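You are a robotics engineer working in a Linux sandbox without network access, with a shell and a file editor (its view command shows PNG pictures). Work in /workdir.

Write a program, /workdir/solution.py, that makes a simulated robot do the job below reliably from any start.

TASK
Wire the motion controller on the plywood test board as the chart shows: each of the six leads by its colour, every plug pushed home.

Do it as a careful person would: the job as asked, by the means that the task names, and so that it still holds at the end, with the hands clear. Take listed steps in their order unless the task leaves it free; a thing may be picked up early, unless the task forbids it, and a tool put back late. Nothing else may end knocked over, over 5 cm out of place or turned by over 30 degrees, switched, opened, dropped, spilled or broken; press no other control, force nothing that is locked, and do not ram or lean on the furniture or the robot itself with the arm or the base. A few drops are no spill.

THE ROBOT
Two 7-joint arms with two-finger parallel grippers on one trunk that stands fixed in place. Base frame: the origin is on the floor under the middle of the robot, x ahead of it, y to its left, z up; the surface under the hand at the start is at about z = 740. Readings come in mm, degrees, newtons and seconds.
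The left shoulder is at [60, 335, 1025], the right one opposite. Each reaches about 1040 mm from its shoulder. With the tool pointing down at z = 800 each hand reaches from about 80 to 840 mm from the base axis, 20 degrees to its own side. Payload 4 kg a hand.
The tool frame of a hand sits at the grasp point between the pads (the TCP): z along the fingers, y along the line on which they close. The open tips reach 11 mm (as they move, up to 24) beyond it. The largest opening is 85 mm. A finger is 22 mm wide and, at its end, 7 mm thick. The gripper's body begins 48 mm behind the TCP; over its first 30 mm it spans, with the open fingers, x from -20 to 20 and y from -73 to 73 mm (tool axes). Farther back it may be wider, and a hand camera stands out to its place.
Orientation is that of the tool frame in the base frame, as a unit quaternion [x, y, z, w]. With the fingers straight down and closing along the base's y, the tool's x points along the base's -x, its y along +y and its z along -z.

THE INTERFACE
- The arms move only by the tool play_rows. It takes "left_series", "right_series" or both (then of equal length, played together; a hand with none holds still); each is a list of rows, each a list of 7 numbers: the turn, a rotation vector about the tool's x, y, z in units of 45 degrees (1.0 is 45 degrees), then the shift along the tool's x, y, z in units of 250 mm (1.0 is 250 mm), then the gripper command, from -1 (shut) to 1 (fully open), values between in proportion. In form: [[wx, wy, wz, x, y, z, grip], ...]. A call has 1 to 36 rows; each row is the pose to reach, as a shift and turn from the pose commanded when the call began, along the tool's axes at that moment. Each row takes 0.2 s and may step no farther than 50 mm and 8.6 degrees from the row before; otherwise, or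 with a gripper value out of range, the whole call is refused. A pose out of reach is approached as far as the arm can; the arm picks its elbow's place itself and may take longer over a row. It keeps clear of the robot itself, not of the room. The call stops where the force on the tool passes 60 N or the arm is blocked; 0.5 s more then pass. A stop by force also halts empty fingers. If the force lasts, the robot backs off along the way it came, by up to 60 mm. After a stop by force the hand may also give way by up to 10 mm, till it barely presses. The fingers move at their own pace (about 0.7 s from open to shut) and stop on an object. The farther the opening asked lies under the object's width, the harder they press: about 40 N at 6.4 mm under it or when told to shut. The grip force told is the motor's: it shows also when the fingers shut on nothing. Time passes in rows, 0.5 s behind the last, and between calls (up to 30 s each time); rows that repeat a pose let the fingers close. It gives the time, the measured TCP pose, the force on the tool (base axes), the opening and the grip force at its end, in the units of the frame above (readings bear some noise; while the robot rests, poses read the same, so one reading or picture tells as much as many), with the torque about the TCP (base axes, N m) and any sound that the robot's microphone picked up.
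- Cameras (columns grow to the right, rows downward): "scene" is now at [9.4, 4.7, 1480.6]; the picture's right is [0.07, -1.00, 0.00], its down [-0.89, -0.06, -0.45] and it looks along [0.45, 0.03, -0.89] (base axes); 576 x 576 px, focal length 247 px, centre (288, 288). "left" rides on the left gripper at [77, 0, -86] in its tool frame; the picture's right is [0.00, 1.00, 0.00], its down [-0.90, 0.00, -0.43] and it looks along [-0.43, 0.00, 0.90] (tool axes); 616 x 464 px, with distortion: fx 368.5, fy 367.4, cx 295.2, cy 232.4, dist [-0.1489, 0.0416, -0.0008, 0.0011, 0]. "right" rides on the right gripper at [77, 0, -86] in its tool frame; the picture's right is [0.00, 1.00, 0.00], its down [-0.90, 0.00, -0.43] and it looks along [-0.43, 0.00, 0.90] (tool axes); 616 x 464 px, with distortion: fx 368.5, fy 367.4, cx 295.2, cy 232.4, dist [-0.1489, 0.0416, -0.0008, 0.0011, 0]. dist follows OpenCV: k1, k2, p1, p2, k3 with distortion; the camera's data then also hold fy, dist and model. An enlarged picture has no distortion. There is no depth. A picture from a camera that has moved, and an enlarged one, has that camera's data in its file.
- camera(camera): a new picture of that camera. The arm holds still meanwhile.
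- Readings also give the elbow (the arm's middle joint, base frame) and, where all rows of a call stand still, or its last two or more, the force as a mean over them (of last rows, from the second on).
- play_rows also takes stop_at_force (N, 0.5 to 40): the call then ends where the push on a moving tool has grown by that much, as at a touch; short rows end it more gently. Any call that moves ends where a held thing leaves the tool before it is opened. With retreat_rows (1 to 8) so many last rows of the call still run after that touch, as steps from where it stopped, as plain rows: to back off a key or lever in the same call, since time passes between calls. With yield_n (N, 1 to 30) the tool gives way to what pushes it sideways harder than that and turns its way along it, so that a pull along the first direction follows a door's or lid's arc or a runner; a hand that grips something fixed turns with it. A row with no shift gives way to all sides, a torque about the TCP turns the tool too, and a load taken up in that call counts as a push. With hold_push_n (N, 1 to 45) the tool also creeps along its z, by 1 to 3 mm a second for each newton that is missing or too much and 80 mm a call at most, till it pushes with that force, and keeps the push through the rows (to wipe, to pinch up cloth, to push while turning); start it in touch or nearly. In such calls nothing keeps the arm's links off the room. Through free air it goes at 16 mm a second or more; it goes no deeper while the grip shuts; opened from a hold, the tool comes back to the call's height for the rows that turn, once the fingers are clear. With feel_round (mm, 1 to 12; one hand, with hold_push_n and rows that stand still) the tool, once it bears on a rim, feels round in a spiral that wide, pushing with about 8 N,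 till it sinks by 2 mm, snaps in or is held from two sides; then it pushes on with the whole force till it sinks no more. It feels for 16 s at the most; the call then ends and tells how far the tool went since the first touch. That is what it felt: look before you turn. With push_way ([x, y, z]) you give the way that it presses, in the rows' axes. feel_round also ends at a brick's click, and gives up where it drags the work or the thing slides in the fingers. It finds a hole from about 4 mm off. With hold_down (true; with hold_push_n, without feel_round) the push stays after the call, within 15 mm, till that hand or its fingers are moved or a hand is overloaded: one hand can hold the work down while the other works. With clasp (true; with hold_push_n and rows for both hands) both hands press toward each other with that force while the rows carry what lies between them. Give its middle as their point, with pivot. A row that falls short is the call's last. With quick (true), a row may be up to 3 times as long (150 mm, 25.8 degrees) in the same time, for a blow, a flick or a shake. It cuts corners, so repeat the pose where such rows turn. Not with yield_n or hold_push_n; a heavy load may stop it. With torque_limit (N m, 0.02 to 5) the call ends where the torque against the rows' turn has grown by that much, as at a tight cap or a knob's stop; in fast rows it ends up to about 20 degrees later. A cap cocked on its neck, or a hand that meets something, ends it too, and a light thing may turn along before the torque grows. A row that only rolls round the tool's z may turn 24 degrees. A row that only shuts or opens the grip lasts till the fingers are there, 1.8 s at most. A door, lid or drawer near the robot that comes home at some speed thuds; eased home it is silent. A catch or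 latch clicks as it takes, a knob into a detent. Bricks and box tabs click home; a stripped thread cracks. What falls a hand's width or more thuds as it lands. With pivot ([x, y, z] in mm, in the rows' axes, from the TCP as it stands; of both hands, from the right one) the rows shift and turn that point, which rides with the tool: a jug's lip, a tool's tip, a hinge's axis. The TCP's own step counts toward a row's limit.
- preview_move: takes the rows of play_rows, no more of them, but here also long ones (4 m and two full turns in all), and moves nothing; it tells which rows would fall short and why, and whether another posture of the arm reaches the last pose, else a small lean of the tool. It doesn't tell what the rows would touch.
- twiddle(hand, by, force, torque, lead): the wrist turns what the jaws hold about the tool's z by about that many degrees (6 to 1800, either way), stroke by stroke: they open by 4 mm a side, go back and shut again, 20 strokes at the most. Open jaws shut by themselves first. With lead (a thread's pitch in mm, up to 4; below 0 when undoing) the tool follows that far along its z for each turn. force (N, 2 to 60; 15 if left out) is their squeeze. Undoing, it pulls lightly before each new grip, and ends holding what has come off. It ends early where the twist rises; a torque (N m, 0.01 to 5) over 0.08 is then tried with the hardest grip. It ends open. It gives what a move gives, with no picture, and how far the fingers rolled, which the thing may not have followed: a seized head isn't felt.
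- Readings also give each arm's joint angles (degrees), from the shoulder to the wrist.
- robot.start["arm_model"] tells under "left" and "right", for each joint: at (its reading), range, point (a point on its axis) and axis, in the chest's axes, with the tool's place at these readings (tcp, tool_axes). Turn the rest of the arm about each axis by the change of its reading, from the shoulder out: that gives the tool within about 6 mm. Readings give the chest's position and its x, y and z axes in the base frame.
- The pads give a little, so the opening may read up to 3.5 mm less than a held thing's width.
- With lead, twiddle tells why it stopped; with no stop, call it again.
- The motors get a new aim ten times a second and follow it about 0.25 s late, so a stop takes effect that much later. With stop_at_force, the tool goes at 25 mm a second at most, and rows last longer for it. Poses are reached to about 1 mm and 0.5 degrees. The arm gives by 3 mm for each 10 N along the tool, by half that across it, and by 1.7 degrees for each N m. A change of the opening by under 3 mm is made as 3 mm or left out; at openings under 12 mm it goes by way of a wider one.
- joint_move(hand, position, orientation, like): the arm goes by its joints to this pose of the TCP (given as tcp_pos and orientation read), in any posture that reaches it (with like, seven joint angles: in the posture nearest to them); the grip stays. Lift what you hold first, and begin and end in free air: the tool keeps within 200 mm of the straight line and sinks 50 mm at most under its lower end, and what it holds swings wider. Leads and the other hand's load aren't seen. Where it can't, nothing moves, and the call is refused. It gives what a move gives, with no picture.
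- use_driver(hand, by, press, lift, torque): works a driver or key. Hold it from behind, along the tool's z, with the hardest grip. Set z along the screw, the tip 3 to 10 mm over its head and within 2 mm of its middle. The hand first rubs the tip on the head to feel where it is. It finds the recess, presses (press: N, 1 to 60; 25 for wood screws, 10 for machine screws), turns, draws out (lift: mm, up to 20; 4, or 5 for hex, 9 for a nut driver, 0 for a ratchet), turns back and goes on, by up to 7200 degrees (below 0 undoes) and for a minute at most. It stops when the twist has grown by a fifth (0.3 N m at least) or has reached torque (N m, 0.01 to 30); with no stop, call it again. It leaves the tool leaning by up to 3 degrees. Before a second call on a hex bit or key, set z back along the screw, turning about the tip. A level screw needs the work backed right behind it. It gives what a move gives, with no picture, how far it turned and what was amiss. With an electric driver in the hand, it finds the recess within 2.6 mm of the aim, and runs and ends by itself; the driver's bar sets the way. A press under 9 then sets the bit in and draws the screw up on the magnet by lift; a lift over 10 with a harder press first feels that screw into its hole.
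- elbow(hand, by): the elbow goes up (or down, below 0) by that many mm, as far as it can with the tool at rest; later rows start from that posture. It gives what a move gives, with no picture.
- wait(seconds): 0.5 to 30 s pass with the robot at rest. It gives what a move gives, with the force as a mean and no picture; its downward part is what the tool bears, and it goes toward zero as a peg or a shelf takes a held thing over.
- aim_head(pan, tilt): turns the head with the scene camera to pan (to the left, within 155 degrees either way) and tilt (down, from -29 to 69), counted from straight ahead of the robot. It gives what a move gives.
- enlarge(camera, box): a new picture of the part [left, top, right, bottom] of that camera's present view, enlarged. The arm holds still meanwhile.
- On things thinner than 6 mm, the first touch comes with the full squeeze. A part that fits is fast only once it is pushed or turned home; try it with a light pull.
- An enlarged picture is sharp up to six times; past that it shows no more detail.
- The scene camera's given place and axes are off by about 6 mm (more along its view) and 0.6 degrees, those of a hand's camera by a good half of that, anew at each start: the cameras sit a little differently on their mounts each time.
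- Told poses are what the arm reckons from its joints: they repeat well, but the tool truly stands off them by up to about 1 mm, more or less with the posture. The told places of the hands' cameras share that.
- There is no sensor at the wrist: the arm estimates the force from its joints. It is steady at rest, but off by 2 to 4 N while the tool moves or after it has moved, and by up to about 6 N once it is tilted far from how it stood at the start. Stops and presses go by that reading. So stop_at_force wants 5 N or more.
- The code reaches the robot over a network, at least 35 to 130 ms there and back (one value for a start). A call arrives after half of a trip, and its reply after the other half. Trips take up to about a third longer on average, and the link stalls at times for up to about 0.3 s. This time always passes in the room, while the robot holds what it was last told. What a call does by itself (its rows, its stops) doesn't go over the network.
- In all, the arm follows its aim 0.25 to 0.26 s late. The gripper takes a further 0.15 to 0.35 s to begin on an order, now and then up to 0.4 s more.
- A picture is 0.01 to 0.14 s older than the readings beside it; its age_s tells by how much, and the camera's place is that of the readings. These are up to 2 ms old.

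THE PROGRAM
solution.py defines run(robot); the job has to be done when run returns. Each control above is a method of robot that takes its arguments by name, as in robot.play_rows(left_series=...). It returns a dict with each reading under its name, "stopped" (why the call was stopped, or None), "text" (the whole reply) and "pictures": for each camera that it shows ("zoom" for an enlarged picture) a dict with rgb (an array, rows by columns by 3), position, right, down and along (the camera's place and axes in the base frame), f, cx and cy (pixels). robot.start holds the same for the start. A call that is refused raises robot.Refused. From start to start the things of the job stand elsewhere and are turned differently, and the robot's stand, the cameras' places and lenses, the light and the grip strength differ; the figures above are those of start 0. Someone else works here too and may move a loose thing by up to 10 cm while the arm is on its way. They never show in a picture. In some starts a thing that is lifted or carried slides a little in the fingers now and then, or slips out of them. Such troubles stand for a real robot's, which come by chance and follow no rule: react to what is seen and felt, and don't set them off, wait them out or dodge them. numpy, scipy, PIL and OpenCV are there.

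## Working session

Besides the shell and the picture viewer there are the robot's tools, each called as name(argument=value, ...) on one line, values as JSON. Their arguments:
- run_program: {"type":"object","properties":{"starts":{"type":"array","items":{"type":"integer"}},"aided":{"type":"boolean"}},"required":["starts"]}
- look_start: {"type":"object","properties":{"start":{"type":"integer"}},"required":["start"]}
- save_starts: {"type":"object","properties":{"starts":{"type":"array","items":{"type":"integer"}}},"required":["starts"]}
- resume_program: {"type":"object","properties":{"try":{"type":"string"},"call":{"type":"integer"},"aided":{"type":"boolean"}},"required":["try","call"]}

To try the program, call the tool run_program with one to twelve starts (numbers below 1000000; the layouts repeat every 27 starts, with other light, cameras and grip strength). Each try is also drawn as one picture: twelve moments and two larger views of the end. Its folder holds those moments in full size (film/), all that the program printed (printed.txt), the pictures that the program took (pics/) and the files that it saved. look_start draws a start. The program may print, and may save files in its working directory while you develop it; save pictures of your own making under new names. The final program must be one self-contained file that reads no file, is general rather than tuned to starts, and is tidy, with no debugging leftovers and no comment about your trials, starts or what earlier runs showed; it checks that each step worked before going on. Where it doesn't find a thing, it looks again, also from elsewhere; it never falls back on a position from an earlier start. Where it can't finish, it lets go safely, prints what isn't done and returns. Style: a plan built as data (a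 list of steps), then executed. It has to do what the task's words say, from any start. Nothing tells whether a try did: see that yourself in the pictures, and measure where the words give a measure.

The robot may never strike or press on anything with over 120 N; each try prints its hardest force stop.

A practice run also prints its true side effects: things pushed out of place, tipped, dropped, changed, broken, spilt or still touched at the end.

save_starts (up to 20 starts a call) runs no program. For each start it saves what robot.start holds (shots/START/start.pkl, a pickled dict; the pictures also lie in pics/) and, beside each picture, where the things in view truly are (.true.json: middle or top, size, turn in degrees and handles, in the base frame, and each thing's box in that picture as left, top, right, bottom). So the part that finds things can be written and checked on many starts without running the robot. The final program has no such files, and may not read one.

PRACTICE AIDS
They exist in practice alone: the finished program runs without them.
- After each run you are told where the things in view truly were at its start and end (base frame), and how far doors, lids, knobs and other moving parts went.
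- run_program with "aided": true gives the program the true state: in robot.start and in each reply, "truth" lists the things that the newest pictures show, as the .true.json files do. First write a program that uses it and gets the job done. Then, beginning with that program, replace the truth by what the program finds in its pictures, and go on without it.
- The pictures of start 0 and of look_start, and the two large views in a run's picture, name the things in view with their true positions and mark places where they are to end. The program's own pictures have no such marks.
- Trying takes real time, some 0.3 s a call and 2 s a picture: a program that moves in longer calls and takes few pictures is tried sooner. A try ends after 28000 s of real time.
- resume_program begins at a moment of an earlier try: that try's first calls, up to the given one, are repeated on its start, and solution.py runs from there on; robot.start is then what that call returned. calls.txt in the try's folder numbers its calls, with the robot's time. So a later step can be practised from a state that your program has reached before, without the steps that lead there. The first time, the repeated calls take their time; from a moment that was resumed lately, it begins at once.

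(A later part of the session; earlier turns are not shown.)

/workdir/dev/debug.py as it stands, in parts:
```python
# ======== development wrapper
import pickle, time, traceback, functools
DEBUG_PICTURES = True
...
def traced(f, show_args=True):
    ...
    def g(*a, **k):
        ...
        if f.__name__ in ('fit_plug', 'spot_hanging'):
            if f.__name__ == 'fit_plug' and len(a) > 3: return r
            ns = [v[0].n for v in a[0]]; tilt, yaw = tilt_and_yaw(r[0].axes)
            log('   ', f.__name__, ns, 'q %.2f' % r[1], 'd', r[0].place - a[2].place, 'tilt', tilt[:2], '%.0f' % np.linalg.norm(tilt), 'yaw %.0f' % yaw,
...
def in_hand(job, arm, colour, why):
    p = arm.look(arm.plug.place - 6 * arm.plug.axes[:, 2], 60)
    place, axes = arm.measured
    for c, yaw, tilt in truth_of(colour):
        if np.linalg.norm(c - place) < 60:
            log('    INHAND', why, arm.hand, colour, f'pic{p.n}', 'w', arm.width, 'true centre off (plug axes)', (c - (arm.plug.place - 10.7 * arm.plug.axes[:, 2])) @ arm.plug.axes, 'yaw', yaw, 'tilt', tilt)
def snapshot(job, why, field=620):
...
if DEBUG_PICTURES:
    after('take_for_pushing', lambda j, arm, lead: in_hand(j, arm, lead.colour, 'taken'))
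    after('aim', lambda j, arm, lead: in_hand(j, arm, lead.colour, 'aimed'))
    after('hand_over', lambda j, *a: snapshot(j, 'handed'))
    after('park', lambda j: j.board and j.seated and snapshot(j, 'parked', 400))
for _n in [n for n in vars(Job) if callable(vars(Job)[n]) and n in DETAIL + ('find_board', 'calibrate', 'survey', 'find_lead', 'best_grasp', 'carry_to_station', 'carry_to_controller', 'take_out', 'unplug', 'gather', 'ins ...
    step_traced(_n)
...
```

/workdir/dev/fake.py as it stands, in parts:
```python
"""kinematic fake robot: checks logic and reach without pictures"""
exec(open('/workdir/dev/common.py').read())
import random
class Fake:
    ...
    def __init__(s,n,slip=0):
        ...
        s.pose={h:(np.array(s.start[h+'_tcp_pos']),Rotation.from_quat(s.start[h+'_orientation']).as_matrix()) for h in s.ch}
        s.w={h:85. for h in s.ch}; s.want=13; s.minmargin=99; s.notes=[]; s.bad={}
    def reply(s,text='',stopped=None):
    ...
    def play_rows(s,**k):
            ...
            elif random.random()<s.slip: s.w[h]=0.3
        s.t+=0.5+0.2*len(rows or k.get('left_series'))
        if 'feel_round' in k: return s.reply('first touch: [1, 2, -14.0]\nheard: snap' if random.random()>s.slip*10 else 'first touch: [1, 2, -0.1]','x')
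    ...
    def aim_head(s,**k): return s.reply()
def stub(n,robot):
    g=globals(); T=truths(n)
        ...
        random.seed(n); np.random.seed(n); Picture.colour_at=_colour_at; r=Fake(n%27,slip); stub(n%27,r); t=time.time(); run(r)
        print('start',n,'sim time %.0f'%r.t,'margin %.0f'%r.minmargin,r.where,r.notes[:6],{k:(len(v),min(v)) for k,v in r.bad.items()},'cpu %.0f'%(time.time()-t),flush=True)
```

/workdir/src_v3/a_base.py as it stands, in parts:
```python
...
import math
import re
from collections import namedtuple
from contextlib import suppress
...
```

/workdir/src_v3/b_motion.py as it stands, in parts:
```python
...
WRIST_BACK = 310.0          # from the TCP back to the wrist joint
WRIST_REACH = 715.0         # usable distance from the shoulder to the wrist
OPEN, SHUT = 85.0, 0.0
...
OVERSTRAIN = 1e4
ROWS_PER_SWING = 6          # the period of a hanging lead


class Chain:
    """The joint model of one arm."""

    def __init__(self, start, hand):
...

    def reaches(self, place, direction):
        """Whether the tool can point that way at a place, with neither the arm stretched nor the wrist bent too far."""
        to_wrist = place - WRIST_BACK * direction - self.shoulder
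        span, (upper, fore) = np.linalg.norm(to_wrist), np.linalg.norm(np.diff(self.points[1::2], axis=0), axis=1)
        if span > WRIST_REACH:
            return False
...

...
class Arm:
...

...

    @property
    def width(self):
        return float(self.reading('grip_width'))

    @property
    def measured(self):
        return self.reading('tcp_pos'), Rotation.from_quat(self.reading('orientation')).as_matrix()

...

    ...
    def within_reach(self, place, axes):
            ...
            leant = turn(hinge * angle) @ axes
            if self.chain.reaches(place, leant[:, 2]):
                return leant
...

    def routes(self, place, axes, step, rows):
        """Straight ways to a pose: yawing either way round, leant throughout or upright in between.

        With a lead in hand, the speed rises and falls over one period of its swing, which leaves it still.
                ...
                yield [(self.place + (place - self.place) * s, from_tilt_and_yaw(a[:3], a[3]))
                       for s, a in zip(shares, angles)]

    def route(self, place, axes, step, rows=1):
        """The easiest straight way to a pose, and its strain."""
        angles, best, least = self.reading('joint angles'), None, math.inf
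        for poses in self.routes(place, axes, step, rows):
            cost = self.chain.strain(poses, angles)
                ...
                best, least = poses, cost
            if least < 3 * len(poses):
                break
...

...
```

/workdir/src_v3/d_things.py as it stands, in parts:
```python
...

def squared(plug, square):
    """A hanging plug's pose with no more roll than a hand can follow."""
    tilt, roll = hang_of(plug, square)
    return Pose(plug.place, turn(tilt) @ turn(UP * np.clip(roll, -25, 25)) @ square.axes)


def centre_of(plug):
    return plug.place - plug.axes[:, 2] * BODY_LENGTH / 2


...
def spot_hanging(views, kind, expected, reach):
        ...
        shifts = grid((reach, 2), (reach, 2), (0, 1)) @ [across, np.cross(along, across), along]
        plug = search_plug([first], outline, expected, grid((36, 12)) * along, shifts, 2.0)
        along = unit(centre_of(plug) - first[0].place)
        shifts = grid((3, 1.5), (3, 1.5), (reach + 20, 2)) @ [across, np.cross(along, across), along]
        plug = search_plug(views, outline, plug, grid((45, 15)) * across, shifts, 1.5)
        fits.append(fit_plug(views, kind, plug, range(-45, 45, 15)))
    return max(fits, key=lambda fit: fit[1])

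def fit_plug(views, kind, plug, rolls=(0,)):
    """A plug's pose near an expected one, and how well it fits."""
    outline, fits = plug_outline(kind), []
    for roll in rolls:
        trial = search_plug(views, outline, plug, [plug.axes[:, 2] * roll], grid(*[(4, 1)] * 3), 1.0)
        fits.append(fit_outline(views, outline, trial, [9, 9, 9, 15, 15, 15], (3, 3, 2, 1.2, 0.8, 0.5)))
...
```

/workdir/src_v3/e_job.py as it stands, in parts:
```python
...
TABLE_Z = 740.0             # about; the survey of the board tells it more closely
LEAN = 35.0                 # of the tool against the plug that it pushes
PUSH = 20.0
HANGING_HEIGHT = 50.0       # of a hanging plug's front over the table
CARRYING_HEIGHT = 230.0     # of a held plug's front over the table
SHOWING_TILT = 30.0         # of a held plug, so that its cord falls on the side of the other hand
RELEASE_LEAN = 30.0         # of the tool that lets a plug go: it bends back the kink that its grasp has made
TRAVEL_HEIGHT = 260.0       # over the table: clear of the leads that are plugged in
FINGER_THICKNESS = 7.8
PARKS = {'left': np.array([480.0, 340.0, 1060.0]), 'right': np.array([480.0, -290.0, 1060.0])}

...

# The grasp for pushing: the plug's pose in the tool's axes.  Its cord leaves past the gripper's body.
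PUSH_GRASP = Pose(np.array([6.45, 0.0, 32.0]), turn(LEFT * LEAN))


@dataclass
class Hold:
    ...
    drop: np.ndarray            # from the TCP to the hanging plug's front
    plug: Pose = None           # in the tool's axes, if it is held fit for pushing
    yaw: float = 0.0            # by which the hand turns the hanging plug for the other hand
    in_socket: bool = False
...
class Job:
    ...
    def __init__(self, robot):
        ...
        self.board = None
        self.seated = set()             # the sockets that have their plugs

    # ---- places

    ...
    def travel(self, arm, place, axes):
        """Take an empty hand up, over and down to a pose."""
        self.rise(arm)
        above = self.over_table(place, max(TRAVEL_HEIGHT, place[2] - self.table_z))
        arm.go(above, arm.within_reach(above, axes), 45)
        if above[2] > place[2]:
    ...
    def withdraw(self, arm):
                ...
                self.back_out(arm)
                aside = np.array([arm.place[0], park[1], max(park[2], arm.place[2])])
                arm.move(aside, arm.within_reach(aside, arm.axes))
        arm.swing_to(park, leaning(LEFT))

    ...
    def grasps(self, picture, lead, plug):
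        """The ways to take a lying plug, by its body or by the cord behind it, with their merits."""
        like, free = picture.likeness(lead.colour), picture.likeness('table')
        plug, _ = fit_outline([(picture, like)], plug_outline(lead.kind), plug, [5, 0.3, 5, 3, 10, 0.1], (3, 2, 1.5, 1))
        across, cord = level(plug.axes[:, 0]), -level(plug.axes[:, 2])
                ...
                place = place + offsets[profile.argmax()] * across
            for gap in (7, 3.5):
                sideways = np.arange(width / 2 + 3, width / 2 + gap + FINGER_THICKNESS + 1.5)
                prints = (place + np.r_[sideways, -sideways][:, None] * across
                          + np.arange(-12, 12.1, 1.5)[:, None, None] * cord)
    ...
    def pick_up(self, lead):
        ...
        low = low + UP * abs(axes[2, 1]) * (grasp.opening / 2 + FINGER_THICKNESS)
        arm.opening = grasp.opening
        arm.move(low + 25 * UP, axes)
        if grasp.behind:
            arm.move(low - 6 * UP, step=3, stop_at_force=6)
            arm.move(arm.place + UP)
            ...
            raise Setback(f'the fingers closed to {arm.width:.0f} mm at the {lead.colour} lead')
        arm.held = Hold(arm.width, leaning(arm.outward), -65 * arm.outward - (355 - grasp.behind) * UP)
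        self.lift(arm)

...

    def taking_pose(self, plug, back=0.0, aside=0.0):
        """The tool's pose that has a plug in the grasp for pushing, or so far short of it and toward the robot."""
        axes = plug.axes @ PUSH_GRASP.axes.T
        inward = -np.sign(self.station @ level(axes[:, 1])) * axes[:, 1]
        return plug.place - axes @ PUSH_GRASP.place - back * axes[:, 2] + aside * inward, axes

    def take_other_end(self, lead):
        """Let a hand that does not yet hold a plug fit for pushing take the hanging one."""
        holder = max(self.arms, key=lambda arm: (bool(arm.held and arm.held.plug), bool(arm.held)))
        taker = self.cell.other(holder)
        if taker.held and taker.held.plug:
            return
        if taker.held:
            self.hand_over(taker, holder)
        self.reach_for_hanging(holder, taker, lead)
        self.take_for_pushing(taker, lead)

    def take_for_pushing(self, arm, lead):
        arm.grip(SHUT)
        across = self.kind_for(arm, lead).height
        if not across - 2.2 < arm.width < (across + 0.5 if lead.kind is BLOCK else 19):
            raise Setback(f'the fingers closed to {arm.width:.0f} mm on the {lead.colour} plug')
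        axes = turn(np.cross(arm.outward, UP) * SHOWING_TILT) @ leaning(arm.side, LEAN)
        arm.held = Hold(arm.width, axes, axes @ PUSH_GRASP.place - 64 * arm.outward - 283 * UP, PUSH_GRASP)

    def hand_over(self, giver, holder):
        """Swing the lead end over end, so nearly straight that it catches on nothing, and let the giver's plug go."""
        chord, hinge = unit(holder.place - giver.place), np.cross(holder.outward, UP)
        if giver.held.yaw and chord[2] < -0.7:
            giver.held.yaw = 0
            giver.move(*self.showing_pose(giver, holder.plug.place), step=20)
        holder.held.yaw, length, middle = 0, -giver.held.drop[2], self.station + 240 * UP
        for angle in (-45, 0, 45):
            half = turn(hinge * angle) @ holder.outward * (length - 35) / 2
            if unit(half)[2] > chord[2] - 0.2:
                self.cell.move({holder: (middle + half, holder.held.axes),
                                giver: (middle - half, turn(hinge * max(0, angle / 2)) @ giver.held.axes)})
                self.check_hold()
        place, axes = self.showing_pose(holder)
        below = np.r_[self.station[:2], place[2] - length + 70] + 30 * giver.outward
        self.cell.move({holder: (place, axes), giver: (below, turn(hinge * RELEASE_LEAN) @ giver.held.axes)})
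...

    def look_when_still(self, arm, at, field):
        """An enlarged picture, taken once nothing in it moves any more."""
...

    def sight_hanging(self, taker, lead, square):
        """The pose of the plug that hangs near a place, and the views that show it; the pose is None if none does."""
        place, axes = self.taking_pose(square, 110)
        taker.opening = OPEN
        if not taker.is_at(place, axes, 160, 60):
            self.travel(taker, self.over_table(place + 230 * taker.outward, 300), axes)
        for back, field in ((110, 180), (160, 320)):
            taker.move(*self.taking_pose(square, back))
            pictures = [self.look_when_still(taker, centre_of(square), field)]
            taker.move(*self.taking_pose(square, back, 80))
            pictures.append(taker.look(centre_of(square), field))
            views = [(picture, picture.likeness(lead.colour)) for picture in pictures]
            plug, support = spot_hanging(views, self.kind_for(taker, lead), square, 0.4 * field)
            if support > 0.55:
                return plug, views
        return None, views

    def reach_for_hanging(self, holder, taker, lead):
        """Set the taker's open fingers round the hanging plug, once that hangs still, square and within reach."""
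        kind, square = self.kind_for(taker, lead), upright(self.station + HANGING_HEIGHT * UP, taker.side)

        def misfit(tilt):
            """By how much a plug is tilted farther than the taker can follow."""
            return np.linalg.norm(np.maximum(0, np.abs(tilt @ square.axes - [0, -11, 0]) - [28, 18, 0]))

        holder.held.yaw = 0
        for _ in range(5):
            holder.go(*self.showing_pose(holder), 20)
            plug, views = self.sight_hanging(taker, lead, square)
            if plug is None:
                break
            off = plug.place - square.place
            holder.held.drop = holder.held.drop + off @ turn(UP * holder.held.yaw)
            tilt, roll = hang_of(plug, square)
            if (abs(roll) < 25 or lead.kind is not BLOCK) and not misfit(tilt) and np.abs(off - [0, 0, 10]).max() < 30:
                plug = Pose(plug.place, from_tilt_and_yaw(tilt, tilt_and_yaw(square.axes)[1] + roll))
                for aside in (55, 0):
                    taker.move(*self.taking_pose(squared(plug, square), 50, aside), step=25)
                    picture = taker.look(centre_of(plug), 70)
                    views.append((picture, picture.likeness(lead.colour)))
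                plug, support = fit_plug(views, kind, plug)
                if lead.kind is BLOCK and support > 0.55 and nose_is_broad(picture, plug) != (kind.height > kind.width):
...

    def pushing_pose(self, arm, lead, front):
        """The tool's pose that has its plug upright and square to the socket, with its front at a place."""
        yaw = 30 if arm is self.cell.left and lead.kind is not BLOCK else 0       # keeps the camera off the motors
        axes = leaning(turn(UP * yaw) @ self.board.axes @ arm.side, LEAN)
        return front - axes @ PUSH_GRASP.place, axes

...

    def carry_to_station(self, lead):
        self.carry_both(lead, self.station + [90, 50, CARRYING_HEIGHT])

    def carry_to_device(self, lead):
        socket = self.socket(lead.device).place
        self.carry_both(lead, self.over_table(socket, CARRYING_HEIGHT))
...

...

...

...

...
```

```bash
cd /workdir && python3 - <<'E'
import re
def sub(path, pairs):
    s=open(path).read()
    for a,b in pairs:
        assert s.count(a)==1,(path,s.count(a),a[:70])
        s=s.replace(a,b)
    open(path,'w').write(s)
def between(path,a,b,new):
    s=open(path).read(); i=s.index(a); j=s.index(b,i); open(path,'w').write(s[:i]+new+s[j:])
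sub('src/a_base.py',[('import re\n','')])
sub('src/b_motion.py',[
('''    @property
    def plug(self):
        """The pose of the plug that it holds."""
        place, axes = self.measured
        return Pose(place + axes @ self.held.plug.place, axes @ self.held.plug.axes)
''','''    @property
    def front(self):
        """The front of a plug that it holds for pushing."""
        place, axes = self.measured
        return place + axes @ GRASPED_FRONT
'''),
('''        """Straight ways to a pose: yawing either way round, leant throughout or upright in between.
''','''        """Straight ways to a pose; if the yaw is large, either way round, leant throughout or upright in between.
'''),
('''                       for s, a in zip(shares, angles)]
''','''                       for s, a in zip(shares, angles)]
                if abs(short) < 60:
                    return
'''),
('''ROWS_PER_SWING = 6          # the period of a hanging lead
''','''ROWS_PER_SWING = 6          # the period of a hanging lead

# The grasp for pushing: the tool leans against the plug, so that the cord leaves past the gripper's back.
LEAN = 35.0
GRASPED_FRONT = np.array([6.45, 0.0, 32.0])          # the plug's front in the tool's axes
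''')])
sub('src/d_things.py',[
('''def squared(plug, square):
    """A hanging plug's pose with no more roll than a hand can follow."""
    tilt, roll = hang_of(plug, square)
    return Pose(plug.place, turn(tilt) @ turn(UP * np.clip(roll, -25, 25)) @ square.axes)
''','''def hanging(front, square, tilt, roll):
    """The pose of a plug that hangs with this tilt and roll against one that hangs square."""
    return Pose(front, turn(tilt) @ turn(UP * roll) @ square.axes)


def followed(plug, square):
    """A hanging plug's pose with no more tilt and roll than a hand can follow."""
    tilt, roll = hang_of(plug, square)
    tilt = square.axes @ np.clip(tilt @ square.axes, [-28, -29, 0], [28, 2, 0])
    return hanging(plug.place, square, tilt, np.clip(roll, -25, 25))


def misfit(tilt, square):
    """By how much a hanging plug is tilted farther than the hand follows and the grasp then makes up for."""
    own = tilt @ square.axes
    return np.linalg.norm(own - np.clip(own, [-36, -33, -1], [36, 10, 1]))
'''),
('grid((36, 12)) * along','grid((60, 12)) * along'),('grid((45, 15)) * across','grid((60, 15)) * across'),
('fit_plug(views, kind, plug, range(-45, 45, 15))','fit_plug(views, kind, plug)'),
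('def fit_plug(views, kind, plug, rolls=(0,)):\n    """A plug\'s pose near an expected one, and','def fit_plug(views, kind, plug):\n    """A plug\'s pose near an expected one, at any roll, and'),
('    for roll in rolls:\n','    for roll in range(-90, 90, 15):\n')])
J='src/e_job.py'
sub(J,[
("LEAN = 35.0                 # of the tool against the plug that it pushes\n",""),
("SHOWING_TILT = 30.0 ","SHOWING_TILT = 22.0 "),
("RELEASE_LEAN = 30.0         # of the tool that lets a plug go: it bends back the kink that its grasp has made\n","LEAD_LENGTH = 355.0         # from the grasp on one plug to the front of the other, as it hangs\n"),
('''# The grasp for pushing: the plug's pose in the tool's axes.  Its cord leaves past the gripper's body.
PUSH_GRASP = Pose(np.array([6.45, 0.0, 32.0]), turn(LEFT * LEAN))

''',''),
('''    plug: Pose = None           # in the tool's axes, if it is held fit for pushing
''','''    length: float = LEAD_LENGTH
    unbending: float = 0.0      # by which the tool leans outward to bend back the kink that the grasp makes
    lean: float = LEAN          # of the tool against the plug
    fit: bool = False           # for pushing
'''),
('''        self.seated = set()             # the sockets that have their plugs
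''','''        self.seated = set()             # the sockets that have their plugs
        self.tried = []                 # where the fingers have gone down for a lead
'''),
('''                aside = np.array([arm.place[0], park[1], max(park[2], arm.place[2])])
                arm.move(aside, arm.within_reach(aside, arm.axes))
''','''                self.rise(arm)
                arm.go(park, leaning(LEFT), 45)
'''),
('''        like, free = picture.likeness(lead.colour), picture.likeness('table')
''','''        like = picture.likeness(lead.colour)
        free = picture.likeness('table') - like
'''),
('''            for gap in (7, 3.5):
                sideways = np.arange(width / 2 + 3, width / 2 + gap + FINGER_THICKNESS + 1.5)
''','''            merit -= 0.7 * sum(np.linalg.norm(place - tried) < 10 for tried in self.tried)
            for gap in (7, 4):
                sideways = np.arange(width / 2 + 3, width / 2 + gap + FINGER_THICKNESS + 3)
'''),
('''        arm.opening = grasp.opening
        arm.move(low + 25 * UP, axes)
''','''        arm.opening = grasp.opening
        self.tried.append(grasp.place)
        arm.move(low + 25 * UP, axes)
'''),
('''        arm.held = Hold(arm.width, leaning(arm.outward), -65 * arm.outward - (355 - grasp.behind) * UP)
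''','''        length = LEAD_LENGTH - grasp.behind
        arm.held = Hold(arm.width, leaning(arm.outward), -65 * arm.outward - length * UP, length, unbending=30)
'''),
])
between(J,'    def taking_pose(self','    def look_when_still','''    def taking_pose(self, plug, back=0.0, aside=0.0):
        """The tool's pose that has a plug in the grasp for pushing, or so far short of it and to the free side."""
        axes = plug.axes @ turn(LEFT * -LEAN)
        free = -np.sign(axes[:, 1] @ (AHEAD + LEFT)) * axes[:, 1]
        return plug.place - axes @ GRASPED_FRONT - back * axes[:, 2] + aside * free, axes

    def take_other_end(self, lead):
        """Let a hand that does not yet hold a plug fit for pushing take the hanging one."""
        holder = max(self.arms, key=lambda arm: (bool(arm.held and arm.held.fit), bool(arm.held)))
        taker = self.cell.other(holder)
        if taker.held and taker.held.fit:
            return
        if taker.held:
            self.hand_over(taker, holder)
        nose = self.reach_for_hanging(holder, taker, lead).axes[:, 2] @ taker.axes
        self.take_for_pushing(taker, lead, math.degrees(math.atan2(nose[0], nose[2])))
        if holder.held.yaw:
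            holder.held.yaw = 0
            holder.move(*self.showing_pose(holder, taker.front + 10 * UP), step=20)

    def take_for_pushing(self, arm, lead, lean=LEAN):
        arm.grip(SHUT)
        across = self.kind_for(arm, lead).height
        if not across - 2.2 < arm.width < (across + 0.5 if lead.kind is BLOCK else 19):
            raise Setback(f'the fingers closed to {arm.width:.0f} mm on the {lead.colour} plug')
        axes = turn(np.cross(arm.outward, UP) * SHOWING_TILT) @ leaning(arm.side, lean)
        arm.held = Hold(arm.width, axes, axes @ GRASPED_FRONT - 60 * arm.outward - 283 * UP, lean=lean, fit=True)

    def hand_over(self, giver, holder):
        """Swing the lead end over end, so nearly straight that it catches on nothing, and let the giver's plug go."""
        chord, hinge = unit(holder.place - giver.place), np.cross(holder.outward, UP)
        length, middle, unbending = giver.held.length, self.station + 240 * UP, hinge * giver.held.unbending
        for angle in (-45, 0, 45):
            half = turn(hinge * angle) @ holder.outward * (length - 40) / 2
            if unit(half)[2] > chord[2] - 0.2:
                self.cell.move({holder: (middle + half, holder.held.axes),
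                                giver: (middle - half, turn(unbending * max(0, angle) / 60) @ giver.held.axes)})
                self.check_hold()
        place, axes = self.showing_pose(holder)
        below = np.r_[self.station[:2], place[2] - length + 70] + 30 * giver.outward
        self.cell.move({holder: (place, axes), giver: (below, turn(unbending) @ giver.held.axes)})
        self.check_hold()
        giver.held = None
        giver.grip(50)
        giver.move(giver.place - 200 * giver.axes[:, 2], step=25)

''')
between(J,'    def sight_hanging(self','    def pushing_pose','''    def sight_hanging(self, taker, lead, square):
        """The pose of the plug that hangs near a place, or None."""
        place, axes = self.taking_pose(square, 110)
        taker.opening = OPEN
        if not taker.is_at(place, axes, 160, 60):
            self.travel(taker, self.over_table(place + 230 * taker.outward, 300), axes)
        for back, field in ((110, 180), (160, 320)):
            taker.move(*self.taking_pose(square, back))
            pictures = [self.look_when_still(taker, centre_of(square), field)]
            taker.move(*self.taking_pose(square, back, 80))
            pictures.append(taker.look(centre_of(square), field))
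            views = [(picture, picture.likeness(lead.colour)) for picture in pictures]
            plug, support = spot_hanging(views, self.kind_for(taker, lead), square, 0.4 * field)
            if support > 0.55 and self.on_bare_table(plug.place):
                return plug
        return None

    def reach_for_hanging(self, holder, taker, lead):
        """Set the taker's open fingers round the hanging plug, once that hangs still and square; gives its pose."""
        square = upright(self.station + HANGING_HEIGHT * UP, taker.side)
        holder.held.yaw = 0
        for _ in range(7):
            holder.go(*self.showing_pose(holder), 20)
            plug = self.sight_hanging(taker, lead, square)
            if plug is None:
                break
            off = plug.place - square.place
            holder.held.drop = holder.held.drop + off @ turn(UP * holder.held.yaw)
            tilt, roll = hang_of(plug, square)
            within_reach = np.abs(off - [0, 0, 10]).max() < 30
            if within_reach and (abs(roll) < 25 or lead.kind is not BLOCK) and not misfit(tilt, square):
                plug, turned_across = self.look_closely(taker, lead, plug, square)
                if plug and not turned_across and self.close_in(taker, lead, plug, square):
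                    return plug
                roll += 90 * turned_across
                taker.move(taker.place - 60 * taker.axes[:, 2], step=25)
            turns = (-roll, 180 - roll) if lead.kind is BLOCK else range(0, 360, 30)
            yaw = min(turns, key=lambda yaw: misfit(1.2 * turn(UP * yaw) @ tilt, square)
                      + holder.route(*self.showing_pose(holder, yaw=yaw), 20)[1] / 20)
            if within_reach and misfit(tilt, square) and abs(yaw) < 25:
                self.unbend(taker, followed(plug, square), square)
            holder.held.yaw += yaw
        self.put_down(holder)
        raise Setback(f'the {lead.colour} plug does not hang free and square')

    def look_closely(self, taker, lead, plug, square):
        """A hanging plug's pose from close by, or None, and whether its nose lies across the way it has to."""
        kind, views = self.kind_for(taker, lead), []
        for aside in (55, 0):
            taker.move(*self.taking_pose(followed(plug, square), 50, aside), step=25)
            picture = taker.look(centre_of(plug), 70)
            views.append((picture, picture.likeness(lead.colour)))
        plug, support = fit_plug(views, kind, plug)
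        if support < 0.55:
            return None, False
        plug = hanging(plug.place, square, *hang_of(plug, square))
        return plug, lead.kind is BLOCK and nose_is_broad(picture, plug) != (kind.height > kind.width)

    def close_in(self, taker, lead, plug, square):
        """Set the open fingers round a plug; tells whether it is then seen between them."""
        taker.move(*self.taking_pose(followed(plug, square)), step=15)
        picture = taker.look(centre_of(plug), 70)
        seen = search_plug([(picture, picture.likeness(lead.colour))], plug_outline(self.kind_for(taker, lead)), plug,
                           [np.zeros(3)], grid((20, 0.5), (20, 0.5)) @ picture.axes[:, :2].T, 1.0)
        return np.linalg.norm(seen.place - plug.place) < 2.5

    def unbend(self, taker, plug, square):
        """Bend back the kink behind a plug that hangs aslant."""
        for back in (50, 0):
            taker.move(*self.taking_pose(plug, back), step=15)
        taker.grip(SHUT)
        tilt, roll = hang_of(plug, square)
        taker.move(*self.taking_pose(hanging(centre_of(plug) - 25 * UP, square, -0.35 * tilt, roll)), step=10)
        taker.grip(OPEN)
        taker.move(taker.place - 110 * taker.axes[:, 2], step=25)

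    # ---- plugging in

''')
sub(J,[
("        axes = leaning(turn(UP * yaw) @ self.board.axes @ arm.side, LEAN)\n        return front - axes @ PUSH_GRASP.place, axes",
 "        axes = leaning(turn(UP * yaw) @ self.board.axes @ arm.side, arm.held.lean if arm.held else LEAN)\n        return front - axes @ GRASPED_FRONT, axes"),
('''    def carry_to_station(self, lead):
''','''    def carry_to_station(self, lead):
        """Bring both plugs to one height, with the cord kept stretched away from the grippers' backs."""
        left, right = self.arms
        slope, middle = unit(left.front - right.front)[2], self.station + 200 * UP
        if abs(slope) > 0.5:
            for angle, span in ((math.copysign(45, slope), 265), (0, 250)):
                half = turn(AHEAD * angle) @ LEFT * span / 2
                self.carry_to(lead, {left: middle + half, right: middle - half})
'''),
('''    def aim(self, arm, lead):
        """Set a plug's nose just over its socket, by two pictures from different heights."""
''','''    def aim(self, arm, lead, shift):
        """Set a plug's nose just over its socket, by two pictures from different heights, and shift it along the pads."""
'''),
("self.carry_to(lead, {arm: socket.place + (lead.kind.nose + 3) * UP})","self.carry_to(lead, {arm: socket.place + (lead.kind.nose + 4) * UP + shift * level(arm.axes[:, 0])})"),
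("arm.held and arm.held.plug and arm.width < 10:\n                arm.held.plug, arm.held.width = None, arm.width","arm.held and arm.held.fit and arm.width < 10:\n                arm.held.fit, arm.held.width = False, arm.width"),
("key=lambda arm: arm.held.plug is not None","key=lambda arm: arm.held.fit"),
('''        line = self.station - 60 * AHEAD
''','''        line, tipping = self.station - 30 * AHEAD, turn(np.cross(holder.outward, UP) * 45)
'''),
("55 * UP, holder.held.axes, 20)","55 * UP, tipping @ holder.held.axes, 20)"),
])
between(J,'    def plug_in(self','    def unplug','''    def push_home(self, arm, lead, socket):
        """Feel a plug into its socket and push it, rocking it if it binds; tells whether it has snapped home."""
        told = self.press(arm, [(arm.place, arm.axes)] * 3, PUSH, feel_round=5)
        for rock in (7, 13):
            off = arm.front - socket.place
            if 'snap' in told or off[2] > lead.kind.nose - 2.5 or np.linalg.norm(off[:2]) > 12:
                break
            angles = np.interp(np.arange(35), [1, 8, 10, 24, 26, 33], [0, rock, rock, -rock, -rock, 0])
            rocking = [(arm.place, arm.axes @ turn(LEFT * angle)) for angle in angles]
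            told = self.press(arm, rocking, PUSH, pivot=GRASPED_FRONT.tolist())
            told += self.press(arm, [(arm.place, arm.axes)] * 8, 2)
        return 'snap' in told

    def plug_in(self, lead, hand):
        """Push a plug home and let it go.  Its place along the pads is the least sure, so the search runs that way."""
        arm = getattr(self.cell, hand)
        for shift in (0, 4.5, -4.5):
            socket = self.aim(arm, lead, shift)
            arm.held.in_socket = True
            if self.push_home(arm, lead, socket):
                self.seated.add(self.socket_for(arm, lead))
                self.back_out(arm)
                return
            self.unplug(arm)
        arm.held.fit = False
        raise Setback(f'the {lead.colour} plug does not go into {self.socket_for(arm, lead)}')

''')
sub('dev/debug.py',[
("            if f.__name__ == 'fit_plug' and len(a) > 3: return r\n","            if f.__name__ == 'fit_plug' and sys._getframe(1).f_code.co_name == 'spot_hanging': return r\n"),
("import pickle, time,","import sys, pickle, time,"),
("    p = arm.look(arm.plug.place - 6 * arm.plug.axes[:, 2], 60)\n    place, axes = arm.measured\n","    place, axes = arm.measured; P = Pose(arm.front, axes @ turn(LEFT * arm.held.lean))\n    p = arm.look(P.place - 6 * P.axes[:, 2], 60)\n"),
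("(c - (arm.plug.place - 10.7 * arm.plug.axes[:, 2])) @ arm.plug.axes, 'yaw'","(c - (P.place - 10.7 * P.axes[:, 2])) @ P.axes, 'lean %.0f' % arm.held.lean, 'yaw'"),
("lambda j, arm, lead: in_hand(j, arm, lead.colour, 'taken')","lambda j, arm, lead, *a: in_hand(j, arm, lead.colour, 'taken')"),
("lambda j, arm, lead: in_hand(j, arm, lead.colour, 'aimed')","lambda j, arm, lead, *a: in_hand(j, arm, lead.colour, 'aimed')"),
("'aim', 'put_down',","'aim', 'unbend', 'put_down',")])
sub('dev/fake.py',[
("        s.t+=0.5+0.2*len(","        g=_gap(s); w=[f.function for f in __import__('inspect').stack()[1:9] if 'e_job' in f.filename][0]; s.gaps[w]=min(g,s.gaps.get(w,999))\n        s.t+=0.5+0.2*len("),
("s.bad={}","s.bad={}; s.gaps={}"),
("def stub(n,robot):","""def _gap(s):
    def skel(h):
        tcp,tool,p,_=s.ch[h].forward(s.q[h]); t=np.linspace(0,1,12)[:,None]
        return np.vstack([a+(b-a)*t for a,b in ((p[3],p[5]),(p[5],tcp),(tcp+tool@[77,0,-86],tcp+tool@[77,0,-120]))])
    return round(np.linalg.norm(skel('left')[:,None]-skel('right')[None],axis=2).min())
def stub(n,robot):"""),
(",'cpu %.0f'",",{k:v for k,v in r.gaps.items() if v<170},'cpu %.0f'")])
E
grep -n "PUSH_GRASP\|held\.plug\|\.plug\b\|squared\|RELEASE" src/*.py; (time python3 dev/fake.py 0 0 3 22 4) 2>&1 | cut -c1-400
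```

```text
start 0 sim time 745 margin 5 ('left', 4, array([385., 143., 876.])) [] {} {} cpu 4
start 3 sim time 752 margin 4 ('left', 6, array([ 590.,  250., 1170.])) [] {} {} cpu 4
start 22 sim time 745 margin 8 ('right', 6, array([ 458.,   53., 1145.])) [] {} {'travel': 147, 'rise': 126, 'carry_to': 118, 'press': 123, 'back_out': 123, 'inspect': 134} cpu 4
start 4 sim time 744 margin 5 ('left', 4, array([383., 229., 876.])) [] {} {'travel': 166, 'rise': 132, 'carry_to': 132, 'press': 146, 'back_out': 146, 'inspect': 158} cpu 4

real	0m17.929s
user	0m17.917s
sys	0m0.124s
```

```bash
cd /workdir && sed -i "s/'left': np.array(\[480.0, 340.0, 1060.0\])/'left': np.array([480.0, 420.0, 1060.0])/; s/unit(left.front - right.front)\[2\], self.station + 200 \* UP/unit(left.front - right.front)[2], self.station + [20, 0, 200]/" src/e_job.py && (python3 dev/fake.py 0 22 4 1 2 5 6 7 8 9 10 11 12 13 | cut -c1-300 & WILD=12 python3 dev/fake.py 0.01 14 15 16 17 18 19 20 | grep -v "^Setback" | cut -c1-500; wait) 2>&1
```

```text
start 22 sim time 746 margin 7 ('left', 6, array([ 638.,  398., 1170.])) [] {} {} cpu 4
start 4 sim time 746 margin 7 ('left', 6, array([ 570.,  404., 1170.])) [] {} {} cpu 4
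start 1 sim time 751 margin 6 ('left', 6, array([ 626.,  310., 1170.])) [] {} {} cpu 5
start 2 sim time 745 margin 5 ('left', 6, array([ 578.,  418., 1170.])) [] {} {} cpu 4
start 5 sim time 749 margin 6 ('left', 4, array([395., 177., 876.])) [] {} {} cpu 5
start 6 sim time 756 margin 6 ('right', 6, array([ 592., -261., 1170.])) [] {} {} cpu 5
start 7 sim time 750 margin 6 ('right', 6, array([ 586., -225., 1170.])) [] {} {} cpu 5
start 8 sim time 752 margin 5 ('right', 6, array([ 592., -221., 1170.])) [] {} {} cpu 5
start 9 sim time 743 margin 3 ('left', 6, array([ 594.,  404., 1170.])) [] {} {} cpu 4
start 10 sim time 749 margin 5 ('left', 6, array([ 584.,  394., 1170.])) [] {} {} cpu 5
start 11 sim time 745 margin 5 ('right', 6, array([ 579., -163., 1170.])) [] {} {} cpu 5
start 12 sim time 750 margin 7 ('right', 6, array([ 456.,   61., 1145.])) [] {} {} cpu 4
start 13 sim time 749 margin 6 ('left', 6, array([ 624.,  400., 1170.])) [] {} {} cpu 5
start 14 sim time 1256 margin -15 ('left', 4, array([332.,  42., 811.])) [] {('left', 4, 'look_closely'): (24, -15), ('left', 4, 'close_in'): (12, -8), ('left', 4, 'take_for_pushing'): (6, -3), ('left', 4, 'carry_to'): (6, -1), ('left', 4, 'hand_over'): (3, -2)} {'reach_for_hanging': 147, 'sight_hanging': 145, 'look_closely': 137, 'close_in': 139, 'take_for_pushing': 139} cpu 8
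start 15 sim time 1214 margin 4 ('left', 6, array([ 516.,   93., 1093.])) [] {} {'rise': 161, 'reach_for_hanging': 145, 'sight_hanging': 145, 'look_closely': 153, 'close_in': 141, 'take_for_pushing': 141, 'take_other_end': 156} cpu 7
start 16 sim time 1058 margin 3 ('left', 4, array([ 732.,  406., 1002.])) [] {} {'reach_for_hanging': 156, 'sight_hanging': 141, 'look_closely': 163, 'close_in': 163, 'take_for_pushing': 163} cpu 6
start 17 sim time 1984 margin -6 ('left', 4, array([366.,  63., 855.])) [] {('left', 4, 'look_closely'): (9, -6), ('left', 4, 'close_in'): (1, 3), ('right', 6, 'reach_for_hanging'): (16, 1), ('left', 6, 'reach_for_hanging'): (1, 2), ('left', 6, 'take_other_end'): (2, 2)} {'reach_for_hanging': 123, 'sight_hanging': 104, 'look_closely': 117, 'close_in': 110, 'take_for_pushing': 110, 'take_other_end': 140} cpu 14
start 18 sim time 1040 margin -10 ('left', 4, array([344., 113., 846.])) [] {('right', 4, 'look_closely'): (4, -1), ('left', 4, 'look_closely'): (6, -10), ('left', 4, 'reach_for_hanging'): (3, -3)} {'reach_for_hanging': 104, 'sight_hanging': 104, 'look_closely': 109, 'close_in': 93, 'take_for_pushing': 93} cpu 7
start 19 sim time 1170 margin -71 ('left', 7, array([668., 140., 957.])) [] {('right', 4, 'look_closely'): (19, -10), ('right', 4, 'close_in'): (7, -1), ('left', 7, 'take_other_end'): (8, -34), ('left', 7, 'carry_to'): (67, -68), ('left', 7, 'press'): (3, -68), ('left', 7, 'back_out'): (9, -71), ('left', 7, 'rise'): (2, -70), ('left', 7, 'reach_for_hanging'): (3, 1), ('right', 4, 'take_for_pushing'): (2, 2), ('right', 4, 'carry_to'): (2, 2)} {'lift': 136, 'sight_hanging': 109, 'look_closely': 16
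start 20 sim time 1609 margin -74 ('left', 7, array([660., 196., 954.])) [] {('right', 4, 'look_closely'): (12, -10), ('right', 6, 'rise'): (1, 0), ('left', 4, 'look_closely'): (23, -10), ('left', 4, 'close_in'): (10, -1), ('left', 4, 'take_for_pushing'): (4, 1), ('right', 4, 'close_in'): (4, -4), ('right', 4, 'take_for_pushing'): (2, 1), ('left', 7, 'take_other_end'): (11, -38), ('left', 7, 'carry_to'): (107, -72), ('right', 4, 'carry_to'): (3, 1), ('left', 7, 'press'): (9, -72), ('left', 7, 'u
```

```bash
cd /workdir && cat > dev/ed.py <<'E'
def sub(path, pairs):
    s=open(path).read()
    for a,b in pairs:
        assert s.count(a)==1,(path,s.count(a),a[:70])
        s=s.replace(a,b)
    open(path,'w').write(s)
def between(path,a,b,new):
    s=open(path).read(); i=s.index(a); j=s.index(b,i); open(path,'w').write(s[:i]+new+s[j:])
A,B,C,D,J,G=['/workdir/'+x for x in ('src/a_base.py','src/b_motion.py','src/c_picture.py','src/d_things.py','src/e_job.py','dev/debug.py')]
E
python3 - <<'E'
exec(open('/workdir/dev/ed.py').read())
sub(B,[('''                if abs(short) < 60:
                    return
''',''),
("Straight ways to a pose; if the yaw is large, either way round, leant throughout or upright in between.","Straight ways to a pose: yawing either way round, leant throughout or upright in between."),
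('''        """The easiest straight way to a pose, and its strain."""
        angles, best, least = self.reading('joint angles'), None, math.inf
''','''        """The easiest straight way to a pose, and its strain; with little yaw, the plain one if it will do at all."""
        angles, best, least = self.reading('joint angles'), None, math.inf
        little_yaw = math.cos(math.radians(tilt_and_yaw(axes)[1] - tilt_and_yaw(self.axes)[1])) > 0.5
'''),
("            if least < 3 * len(poses):","            if least < (OVERSTRAIN if little_yaw else 3 * len(poses)):"),
("WRIST_REACH = 715.0         # usable distance from the shoulder to the wrist","WRIST_REACH = 255.0, 715.0  # usable distances from the shoulder to the wrist"),
("        if span > WRIST_REACH:","        if not WRIST_REACH[0] < span < WRIST_REACH[1]:"),
('''    def reaches(self, place, direction):
        """Whether the tool can point that way at a place, with neither the arm stretched nor the wrist bent too far."""
        to_wrist = place - WRIST_BACK * direction - self.shoulder
''','''    def reaches(self, place, axes):
        """Whether the tool can have a pose, with neither the elbow nor the wrist at the end of its range."""
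        direction = axes[:, 2]
        to_wrist = place - WRIST_BACK * direction - self.shoulder
'''),
("self.chain.reaches(place, leant[:, 2])","self.chain.reaches(place, leant)")])
sub(D,[("[-28, -29, 0], [28, 2, 0]","[-15, -29, 0], [28, 2, 0]"),("[-36, -33, -1], [36, 10, 1]","[-23, -33, -1], [36, 10, 1]")])
sub(J,[
('''            within_reach = np.abs(off - [0, 0, 10]).max() < 30
            if within_reach and (abs(roll) < 25 or lead.kind is not BLOCK) and not misfit(tilt, square):
''','''            within_reach = (np.abs(off - [0, 0, 10]).max() < 30
                            and taker.chain.reaches(*self.taking_pose(followed(plug, square), 50)))
            if within_reach and (abs(roll) < 25 or lead.kind is not BLOCK) and not misfit(tilt, square):
'''),
('''            turns = (-roll, 180 - roll) if lead.kind is BLOCK else range(0, 360, 30)
''','''            turns = np.arange(-180, 180, 180 if lead.kind is BLOCK else 90) - roll
'''),
("abs(yaw) < 25:\n                self.unbend(taker, followed(plug, square), square)\n            holder.held.yaw += yaw",
 "abs(yaw) < 25:\n                self.unbend(taker, followed(plug, square), square)\n            else:\n                holder.held.yaw += yaw"),
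('''        kind, views = self.kind_for(taker, lead), []
        for aside in (55, 0):
            taker.move(*self.taking_pose(followed(plug, square), 50, aside), step=25)
''','''        kind, views = self.kind_for(taker, lead), []
        facing = followed(hanging(plug.place, square, np.zeros(3), hang_of(plug, square)[1]), square)
        for aside in (55 if taker.chain.reaches(*self.taking_pose(facing, 50, 55)) else -55, 0):
            taker.move(*self.taking_pose(facing, 50, aside), step=25)
'''),
('''        taker.move(*self.taking_pose(followed(plug, square)), step=15)
        picture''','''        self.approach(taker, followed(plug, square))
        picture'''),
('''        for back in (50, 0):
            taker.move(*self.taking_pose(plug, back), step=15)
        taker.grip(SHUT)''','''        self.approach(taker, plug)
        taker.grip(SHUT)'''),
('''    def close_in(self''','''    def approach(self, taker, plug):
        for back in (50, 0):
            taker.move(*self.taking_pose(plug, back), step=15)

    def close_in(self'''),
])
E
(WILD=12 python3 dev/fake.py 0.01 22 4 1 2 5 6 7| grep -v "^Setback" | cut -c1-400 & WILD=12 python3 dev/fake.py 0.01 14 15 16 17 18 19 20 | grep -v "^Setback" | cut -c1-400; wait) 2>&1 | sed 's/array//; s/  */ /g'
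```

```text
start 14 sim time 995 margin 1 ('right', 6, ([ 382., 8., 1093.])) [] {('right', 6, 'reach_for_hanging'): (7, 1)} {'reach_for_hanging': 137, 'sight_hanging': 132, 'look_closely': 120, 'approach': 142, 'take_for_pushing': 142} cpu 7
start 15 sim time 1231 margin 4 ('left', 6, ([ 516., 93., 1093.])) [] {} {'rise': 161, 'reach_for_hanging': 137, 'sight_hanging': 137, 'look_closely': 156, 'approach': 167, 'take_for_pushing': 167, 'take_other_end': 156} cpu 8
start 16 sim time 1072 margin 3 ('left', 4, ([ 732., 406., 1002.])) [] {} {'reach_for_hanging': 156, 'sight_hanging': 141, 'look_closely': 139, 'approach': 163, 'take_for_pushing': 163} cpu 6
start 17 sim time 2022 margin 1 ('right', 6, ([ 454., 63., 1125.])) [] {('right', 6, 'reach_for_hanging'): (16, 1), ('left', 6, 'reach_for_hanging'): (1, 2), ('left', 6, 'take_other_end'): (2, 2)} {'reach_for_hanging': 102, 'sight_hanging': 102, 'look_closely': 101, 'approach': 121, 'take_for_pushing': 121, 'take_other_end': 142} cpu 12
start 18 sim time 1161 margin 5 ('right', 6, ([ 450., -25., 1281.])) [] {} {'reach_for_hanging': 108, 'sight_hanging': 108, 'look_closely': 100, 'approach': 75, 'take_for_pushing': 75} cpu 6
start 19 sim time 1149 margin 4 ('left', 6, ([ 588., 250., 1170.])) [] {} {'lift': 164, 'sight_hanging': 135, 'look_closely': 164, 'approach': 160, 'unbend': 160} cpu 7
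start 20 sim time 1117 margin 3 ('right', 4, ([352., -0., 850.])) [] {('right', 4, 'approach'): (1, 3)} {'reach_for_hanging': 119, 'sight_hanging': 86, 'approach': 140, 'unbend': 125, 'look_closely': 130, 'take_for_pushing': 140} cpu 8
start 22 sim time 945 margin 4 ('right', 6, ([ 441., 63., 1160.])) [] {} {'reach_for_hanging': 128, 'sight_hanging': 140, 'approach': 137, 'unbend': 133, 'look_closely': 151, 'take_for_pushing': 137} cpu 6
start 4 sim time 1137 margin 3 ('left', 4, ([354., 164., 861.])) [] {} {'reach_for_hanging': 146, 'sight_hanging': 154, 'look_closely': 135, 'approach': 107, 'take_for_pushing': 107, 'back_out': 154} cpu 7
start 1 sim time 1594 margin 5 ('left', 6, ([ 446., 189., 1286.])) [] {} {'lift': 154, 'reach_for_hanging': 138, 'sight_hanging': 127, 'look_closely': 109, 'approach': 125, 'take_for_pushing': 125} cpu 10
start 2 sim time 1305 margin 0 ('left', 7, ([ 333., 169., 1118.])) [] {('left', 7, 'reach_for_hanging'): (3, 0), ('left', 7, 'take_other_end'): (1, 2)} {'reach_for_hanging': 121, 'sight_hanging': 111, 'look_closely': 104, 'approach': 90, 'take_for_pushing': 90, 'take_other_end': 144} cpu 8
start 5 sim time 1334 margin 2 ('left', 4, ([394., 180., 874.])) [] {('left', 4, 'carry_to'): (6, 2)} {'reach_for_hanging': 85, 'sight_hanging': 78, 'look_closely': 69, 'approach': 61, 'take_for_pushing': 61, 'take_other_end': 132} cpu 8
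start 6 sim time 1317 margin -6 ('right', 7, ([452., 87., 927.])) [] {('right', 4, 'carry_to'): (1, 3), ('right', 7, 'carry_to'): (26, -6), ('right', 7, 'press'): (3, -4), ('right', 7, 'back_out'): (9, -6), ('right', 7, 'inspect'): (1, -3), ('right', 7, 'rise'): (3, -4), ('left', 6, 'reach_for_hanging'): (3, 2)} {'reach_for_hanging': 125, 'sight_hanging': 92, 'look_closely': 85, 'approach': 
start 7 sim time 1280 margin 2 ('left', 7, ([ 397., -41., 1121.])) [] {('left', 4, 'look_closely'): (1, 2), ('left', 7, 'reach_for_hanging'): (4, 2), ('left', 7, 'take_other_end'): (3, 2)} {'reach_for_hanging': 116, 'sight_hanging': 99, 'look_closely': 51, 'approach': 42, 'take_for_pushing': 42} cpu 8
```

```bash
cd /workdir && python3 - <<'E'
exec(open('/workdir/dev/ed.py').read())
between(D,'def followed(','def centre_of','''def limited(tilt, square, sideways, pitch):
    """A tilt, kept within ranges about the x and y of a plug that hangs square."""
    return square.axes @ np.clip(tilt @ square.axes, *zip(sideways, pitch, (0, 0)))


def followed(plug, square):
    """A hanging plug's pose with no more tilt and roll than a hand can follow."""
    tilt, roll = hang_of(plug, square)
    return hanging(plug.place, square, limited(tilt, square, (-15, 28), (-29, 2)), np.clip(roll, -25, 25))


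def misfit(tilt, square):
    """By how much a hanging plug is tilted farther than the hand follows and the grasp makes up for."""
    return round(np.linalg.norm(tilt - limited(tilt, square, (-23, 36), (-33, 10))), 1)


''')
sub(B,[('''class Chain:''','''def crowding(poses, other):
    """By how much a hand, on its way through poses, comes too near the other's wrist and the forearm above it."""
    spine = np.array([[0, 0, 0], [77, 0, -86], [0, 0, -150], [0, 0, -WRIST_BACK]])
    points = np.vstack([place + spine @ axes.T for place, axes in poses])
    forearm = other.place - WRIST_BACK * other.axes[:, 2] + np.outer(np.arange(0, 301, 50), UP)
    return max(0.0, 140 - np.linalg.norm(points[:, None] - forearm, axis=2).min())


class Chain:''')])
sub(J,[
('''            turns = np.arange(-180, 180, 180 if lead.kind is BLOCK else 90) - roll
            yaw = min(turns, key=lambda yaw: misfit(1.2 * turn(UP * yaw) @ tilt, square)
                      + holder.route(*self.showing_pose(holder, yaw=yaw), 20)[1] / 20)
''','''            costs = {yaw: self.cost_of_yaw(holder, square, tilt, yaw)
                     for yaw in np.arange(-180, 180, 180 if lead.kind is BLOCK else 90) - roll}
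            yaw = min(costs, key=costs.get)
            if costs[yaw] > 100:
                break
'''),
("self.unbend(taker, followed(plug, square), square)","self.unbend(taker, plug, square)"),
('''    def look_closely(self''','''    def cost_of_yaw(self, holder, square, tilt, yaw):
        """How ill a tilted plug hangs once the holder has yawed, and how awkward that is for the arms."""
        poses, strain = holder.route(*self.showing_pose(holder, yaw=yaw), 20)
        return (misfit(1.2 * turn(UP * yaw) @ tilt, square) + min(strain / 20, 40 + strain / OVERSTRAIN * 100)
                + 3 * crowding(poses, Pose(*self.taking_pose(square))))

    def look_closely(self'''),
('''        self.approach(taker, plug)
        taker.grip(SHUT)
        tilt, roll = hang_of(plug, square)
        taker.move(*self.taking_pose(hanging(centre_of(plug) - 25 * UP, square, -0.35 * tilt, roll)), step=10)
''','''        grasped, kink = followed(plug, square), hang_of(plug, square)[0]
        self.approach(taker, grasped)
        taker.grip(SHUT)
        tilt, roll = hang_of(grasped, square)
        tilt = limited(tilt - kink - 20 * unit(kink), square, (-15, 28), (-29, 10))
        taker.move(*self.taking_pose(hanging(centre_of(plug) - 22 * UP, square, tilt, roll)), step=10)
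'''),
])
s=open(J).read().replace("min(strain / 20, 40 + strain / OVERSTRAIN * 100)","strain / 50").replace('''        return (misfit(1.2 * turn(UP * yaw) @ tilt, square) + strain / 50
                + 3 * crowding(poses, Pose(*self.taking_pose(square))))''','''        return misfit(1.2 * turn(UP * yaw) @ tilt, square) + strain / 50 + 3 * crowding(poses, Pose(*self.taking_pose(square)))''')
open(J,'w').write(s)
E
(WILD=12 python3 dev/fake.py 0.0 22 4 1 2 5 6 7| cut -c1-400 & WILD=12 python3 dev/fake.py 0.01 14 15 16 17 18 19 20 | grep -v "^Setback" | cut -c1-400; wait) 2>&1 | sed 's/array//; s/  */ /g'
```

```text
start 22 sim time 865 margin 4 ('right', 6, ([ 441., 63., 1160.])) [] {} {'sight_hanging': 159, 'approach': 137, 'look_closely': 158, 'take_for_pushing': 137} cpu 5
start 4 sim time 942 margin 5 ('right', 7, ([ 352., 71., 1149.])) [] {} {'reach_for_hanging': 146, 'sight_hanging': 146, 'look_closely': 159, 'approach': 160, 'take_for_pushing': 160} cpu 5
start 1 sim time 818 margin 5 ('right', 6, ([ 441., -46., 1207.])) [] {} {'sight_hanging': 152, 'look_closely': 143, 'approach': 139, 'take_for_pushing': 139} cpu 5
start 2 sim time 856 margin 4 ('left', 4, ([377., 177., 856.])) [] {} {'sight_hanging': 144, 'look_closely': 154} cpu 5
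start 5 sim time 867 margin 1 ('left', 4, ([394., 180., 874.])) [] {('left', 4, 'carry_to'): (6, 1)} {'sight_hanging': 165, 'look_closely': 150, 'approach': 118, 'take_for_pushing': 118} cpu 5
start 6 sim time 879 margin -5 ('right', 7, ([456., 87., 870.])) [] {('right', 4, 'carry_to'): (1, 3), ('right', 7, 'carry_to'): (26, -5), ('right', 7, 'press'): (3, -5), ('right', 7, 'back_out'): (9, -5), ('right', 7, 'inspect'): (1, -2), ('right', 7, 'rise'): (3, -3)} {'reach_for_hanging': 158, 'sight_hanging': 158, 'look_closely': 136, 'approach': 139, 'take_for_pushing': 139} cpu 6
start 7 sim time 899 margin 1 ('left', 6, ([ 395., -52., 1101.])) [] {('left', 6, 'reach_for_hanging'): (3, 1), ('left', 6, 'take_other_end'): (2, 2)} {'sight_hanging': 143, 'look_closely': 164} cpu 5
start 14 sim time 1056 margin 0 ('left', 6, ([ 410., -52., 1119.])) [] {('left', 6, 'reach_for_hanging'): (3, 0)} {'reach_for_hanging': 137, 'sight_hanging': 134, 'look_closely': 134, 'approach': 121, 'take_for_pushing': 159, 'unbend': 121} cpu 7
start 15 sim time 1237 margin 4 ('left', 6, ([ 516., 93., 1093.])) [] {} {'rise': 161, 'reach_for_hanging': 145, 'sight_hanging': 145, 'look_closely': 159, 'approach': 167, 'take_for_pushing': 167, 'take_other_end': 156} cpu 8
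start 16 sim time 1071 margin 3 ('left', 4, ([ 732., 406., 1002.])) [] {} {'look_closely': 166, 'approach': 163, 'take_for_pushing': 163} cpu 6
start 17 sim time 1814 margin 3 ('left', 6, ([ 618., 306., 1170.])) [] {} {'sight_hanging': 138, 'look_closely': 154} cpu 10
start 18 sim time 1086 margin 4 ('left', 4, ([364., 84., 859.])) [] {} {'reach_for_hanging': 146, 'sight_hanging': 163, 'look_closely': 165} cpu 7
start 19 sim time 1136 margin 4 ('left', 6, ([ 588., 250., 1170.])) [] {} {'lift': 164} cpu 7
start 20 sim time 1282 margin 3 ('left', 6, ([ 426., -47., 1168.])) [] {('left', 6, 'reach_for_hanging'): (6, 3), ('right', 4, 'approach'): (1, 3)} {'sight_hanging': 155, 'approach': 139, 'unbend': 159, 'look_closely': 162, 'take_for_pushing': 139, 'take_other_end': 111} cpu 8
```

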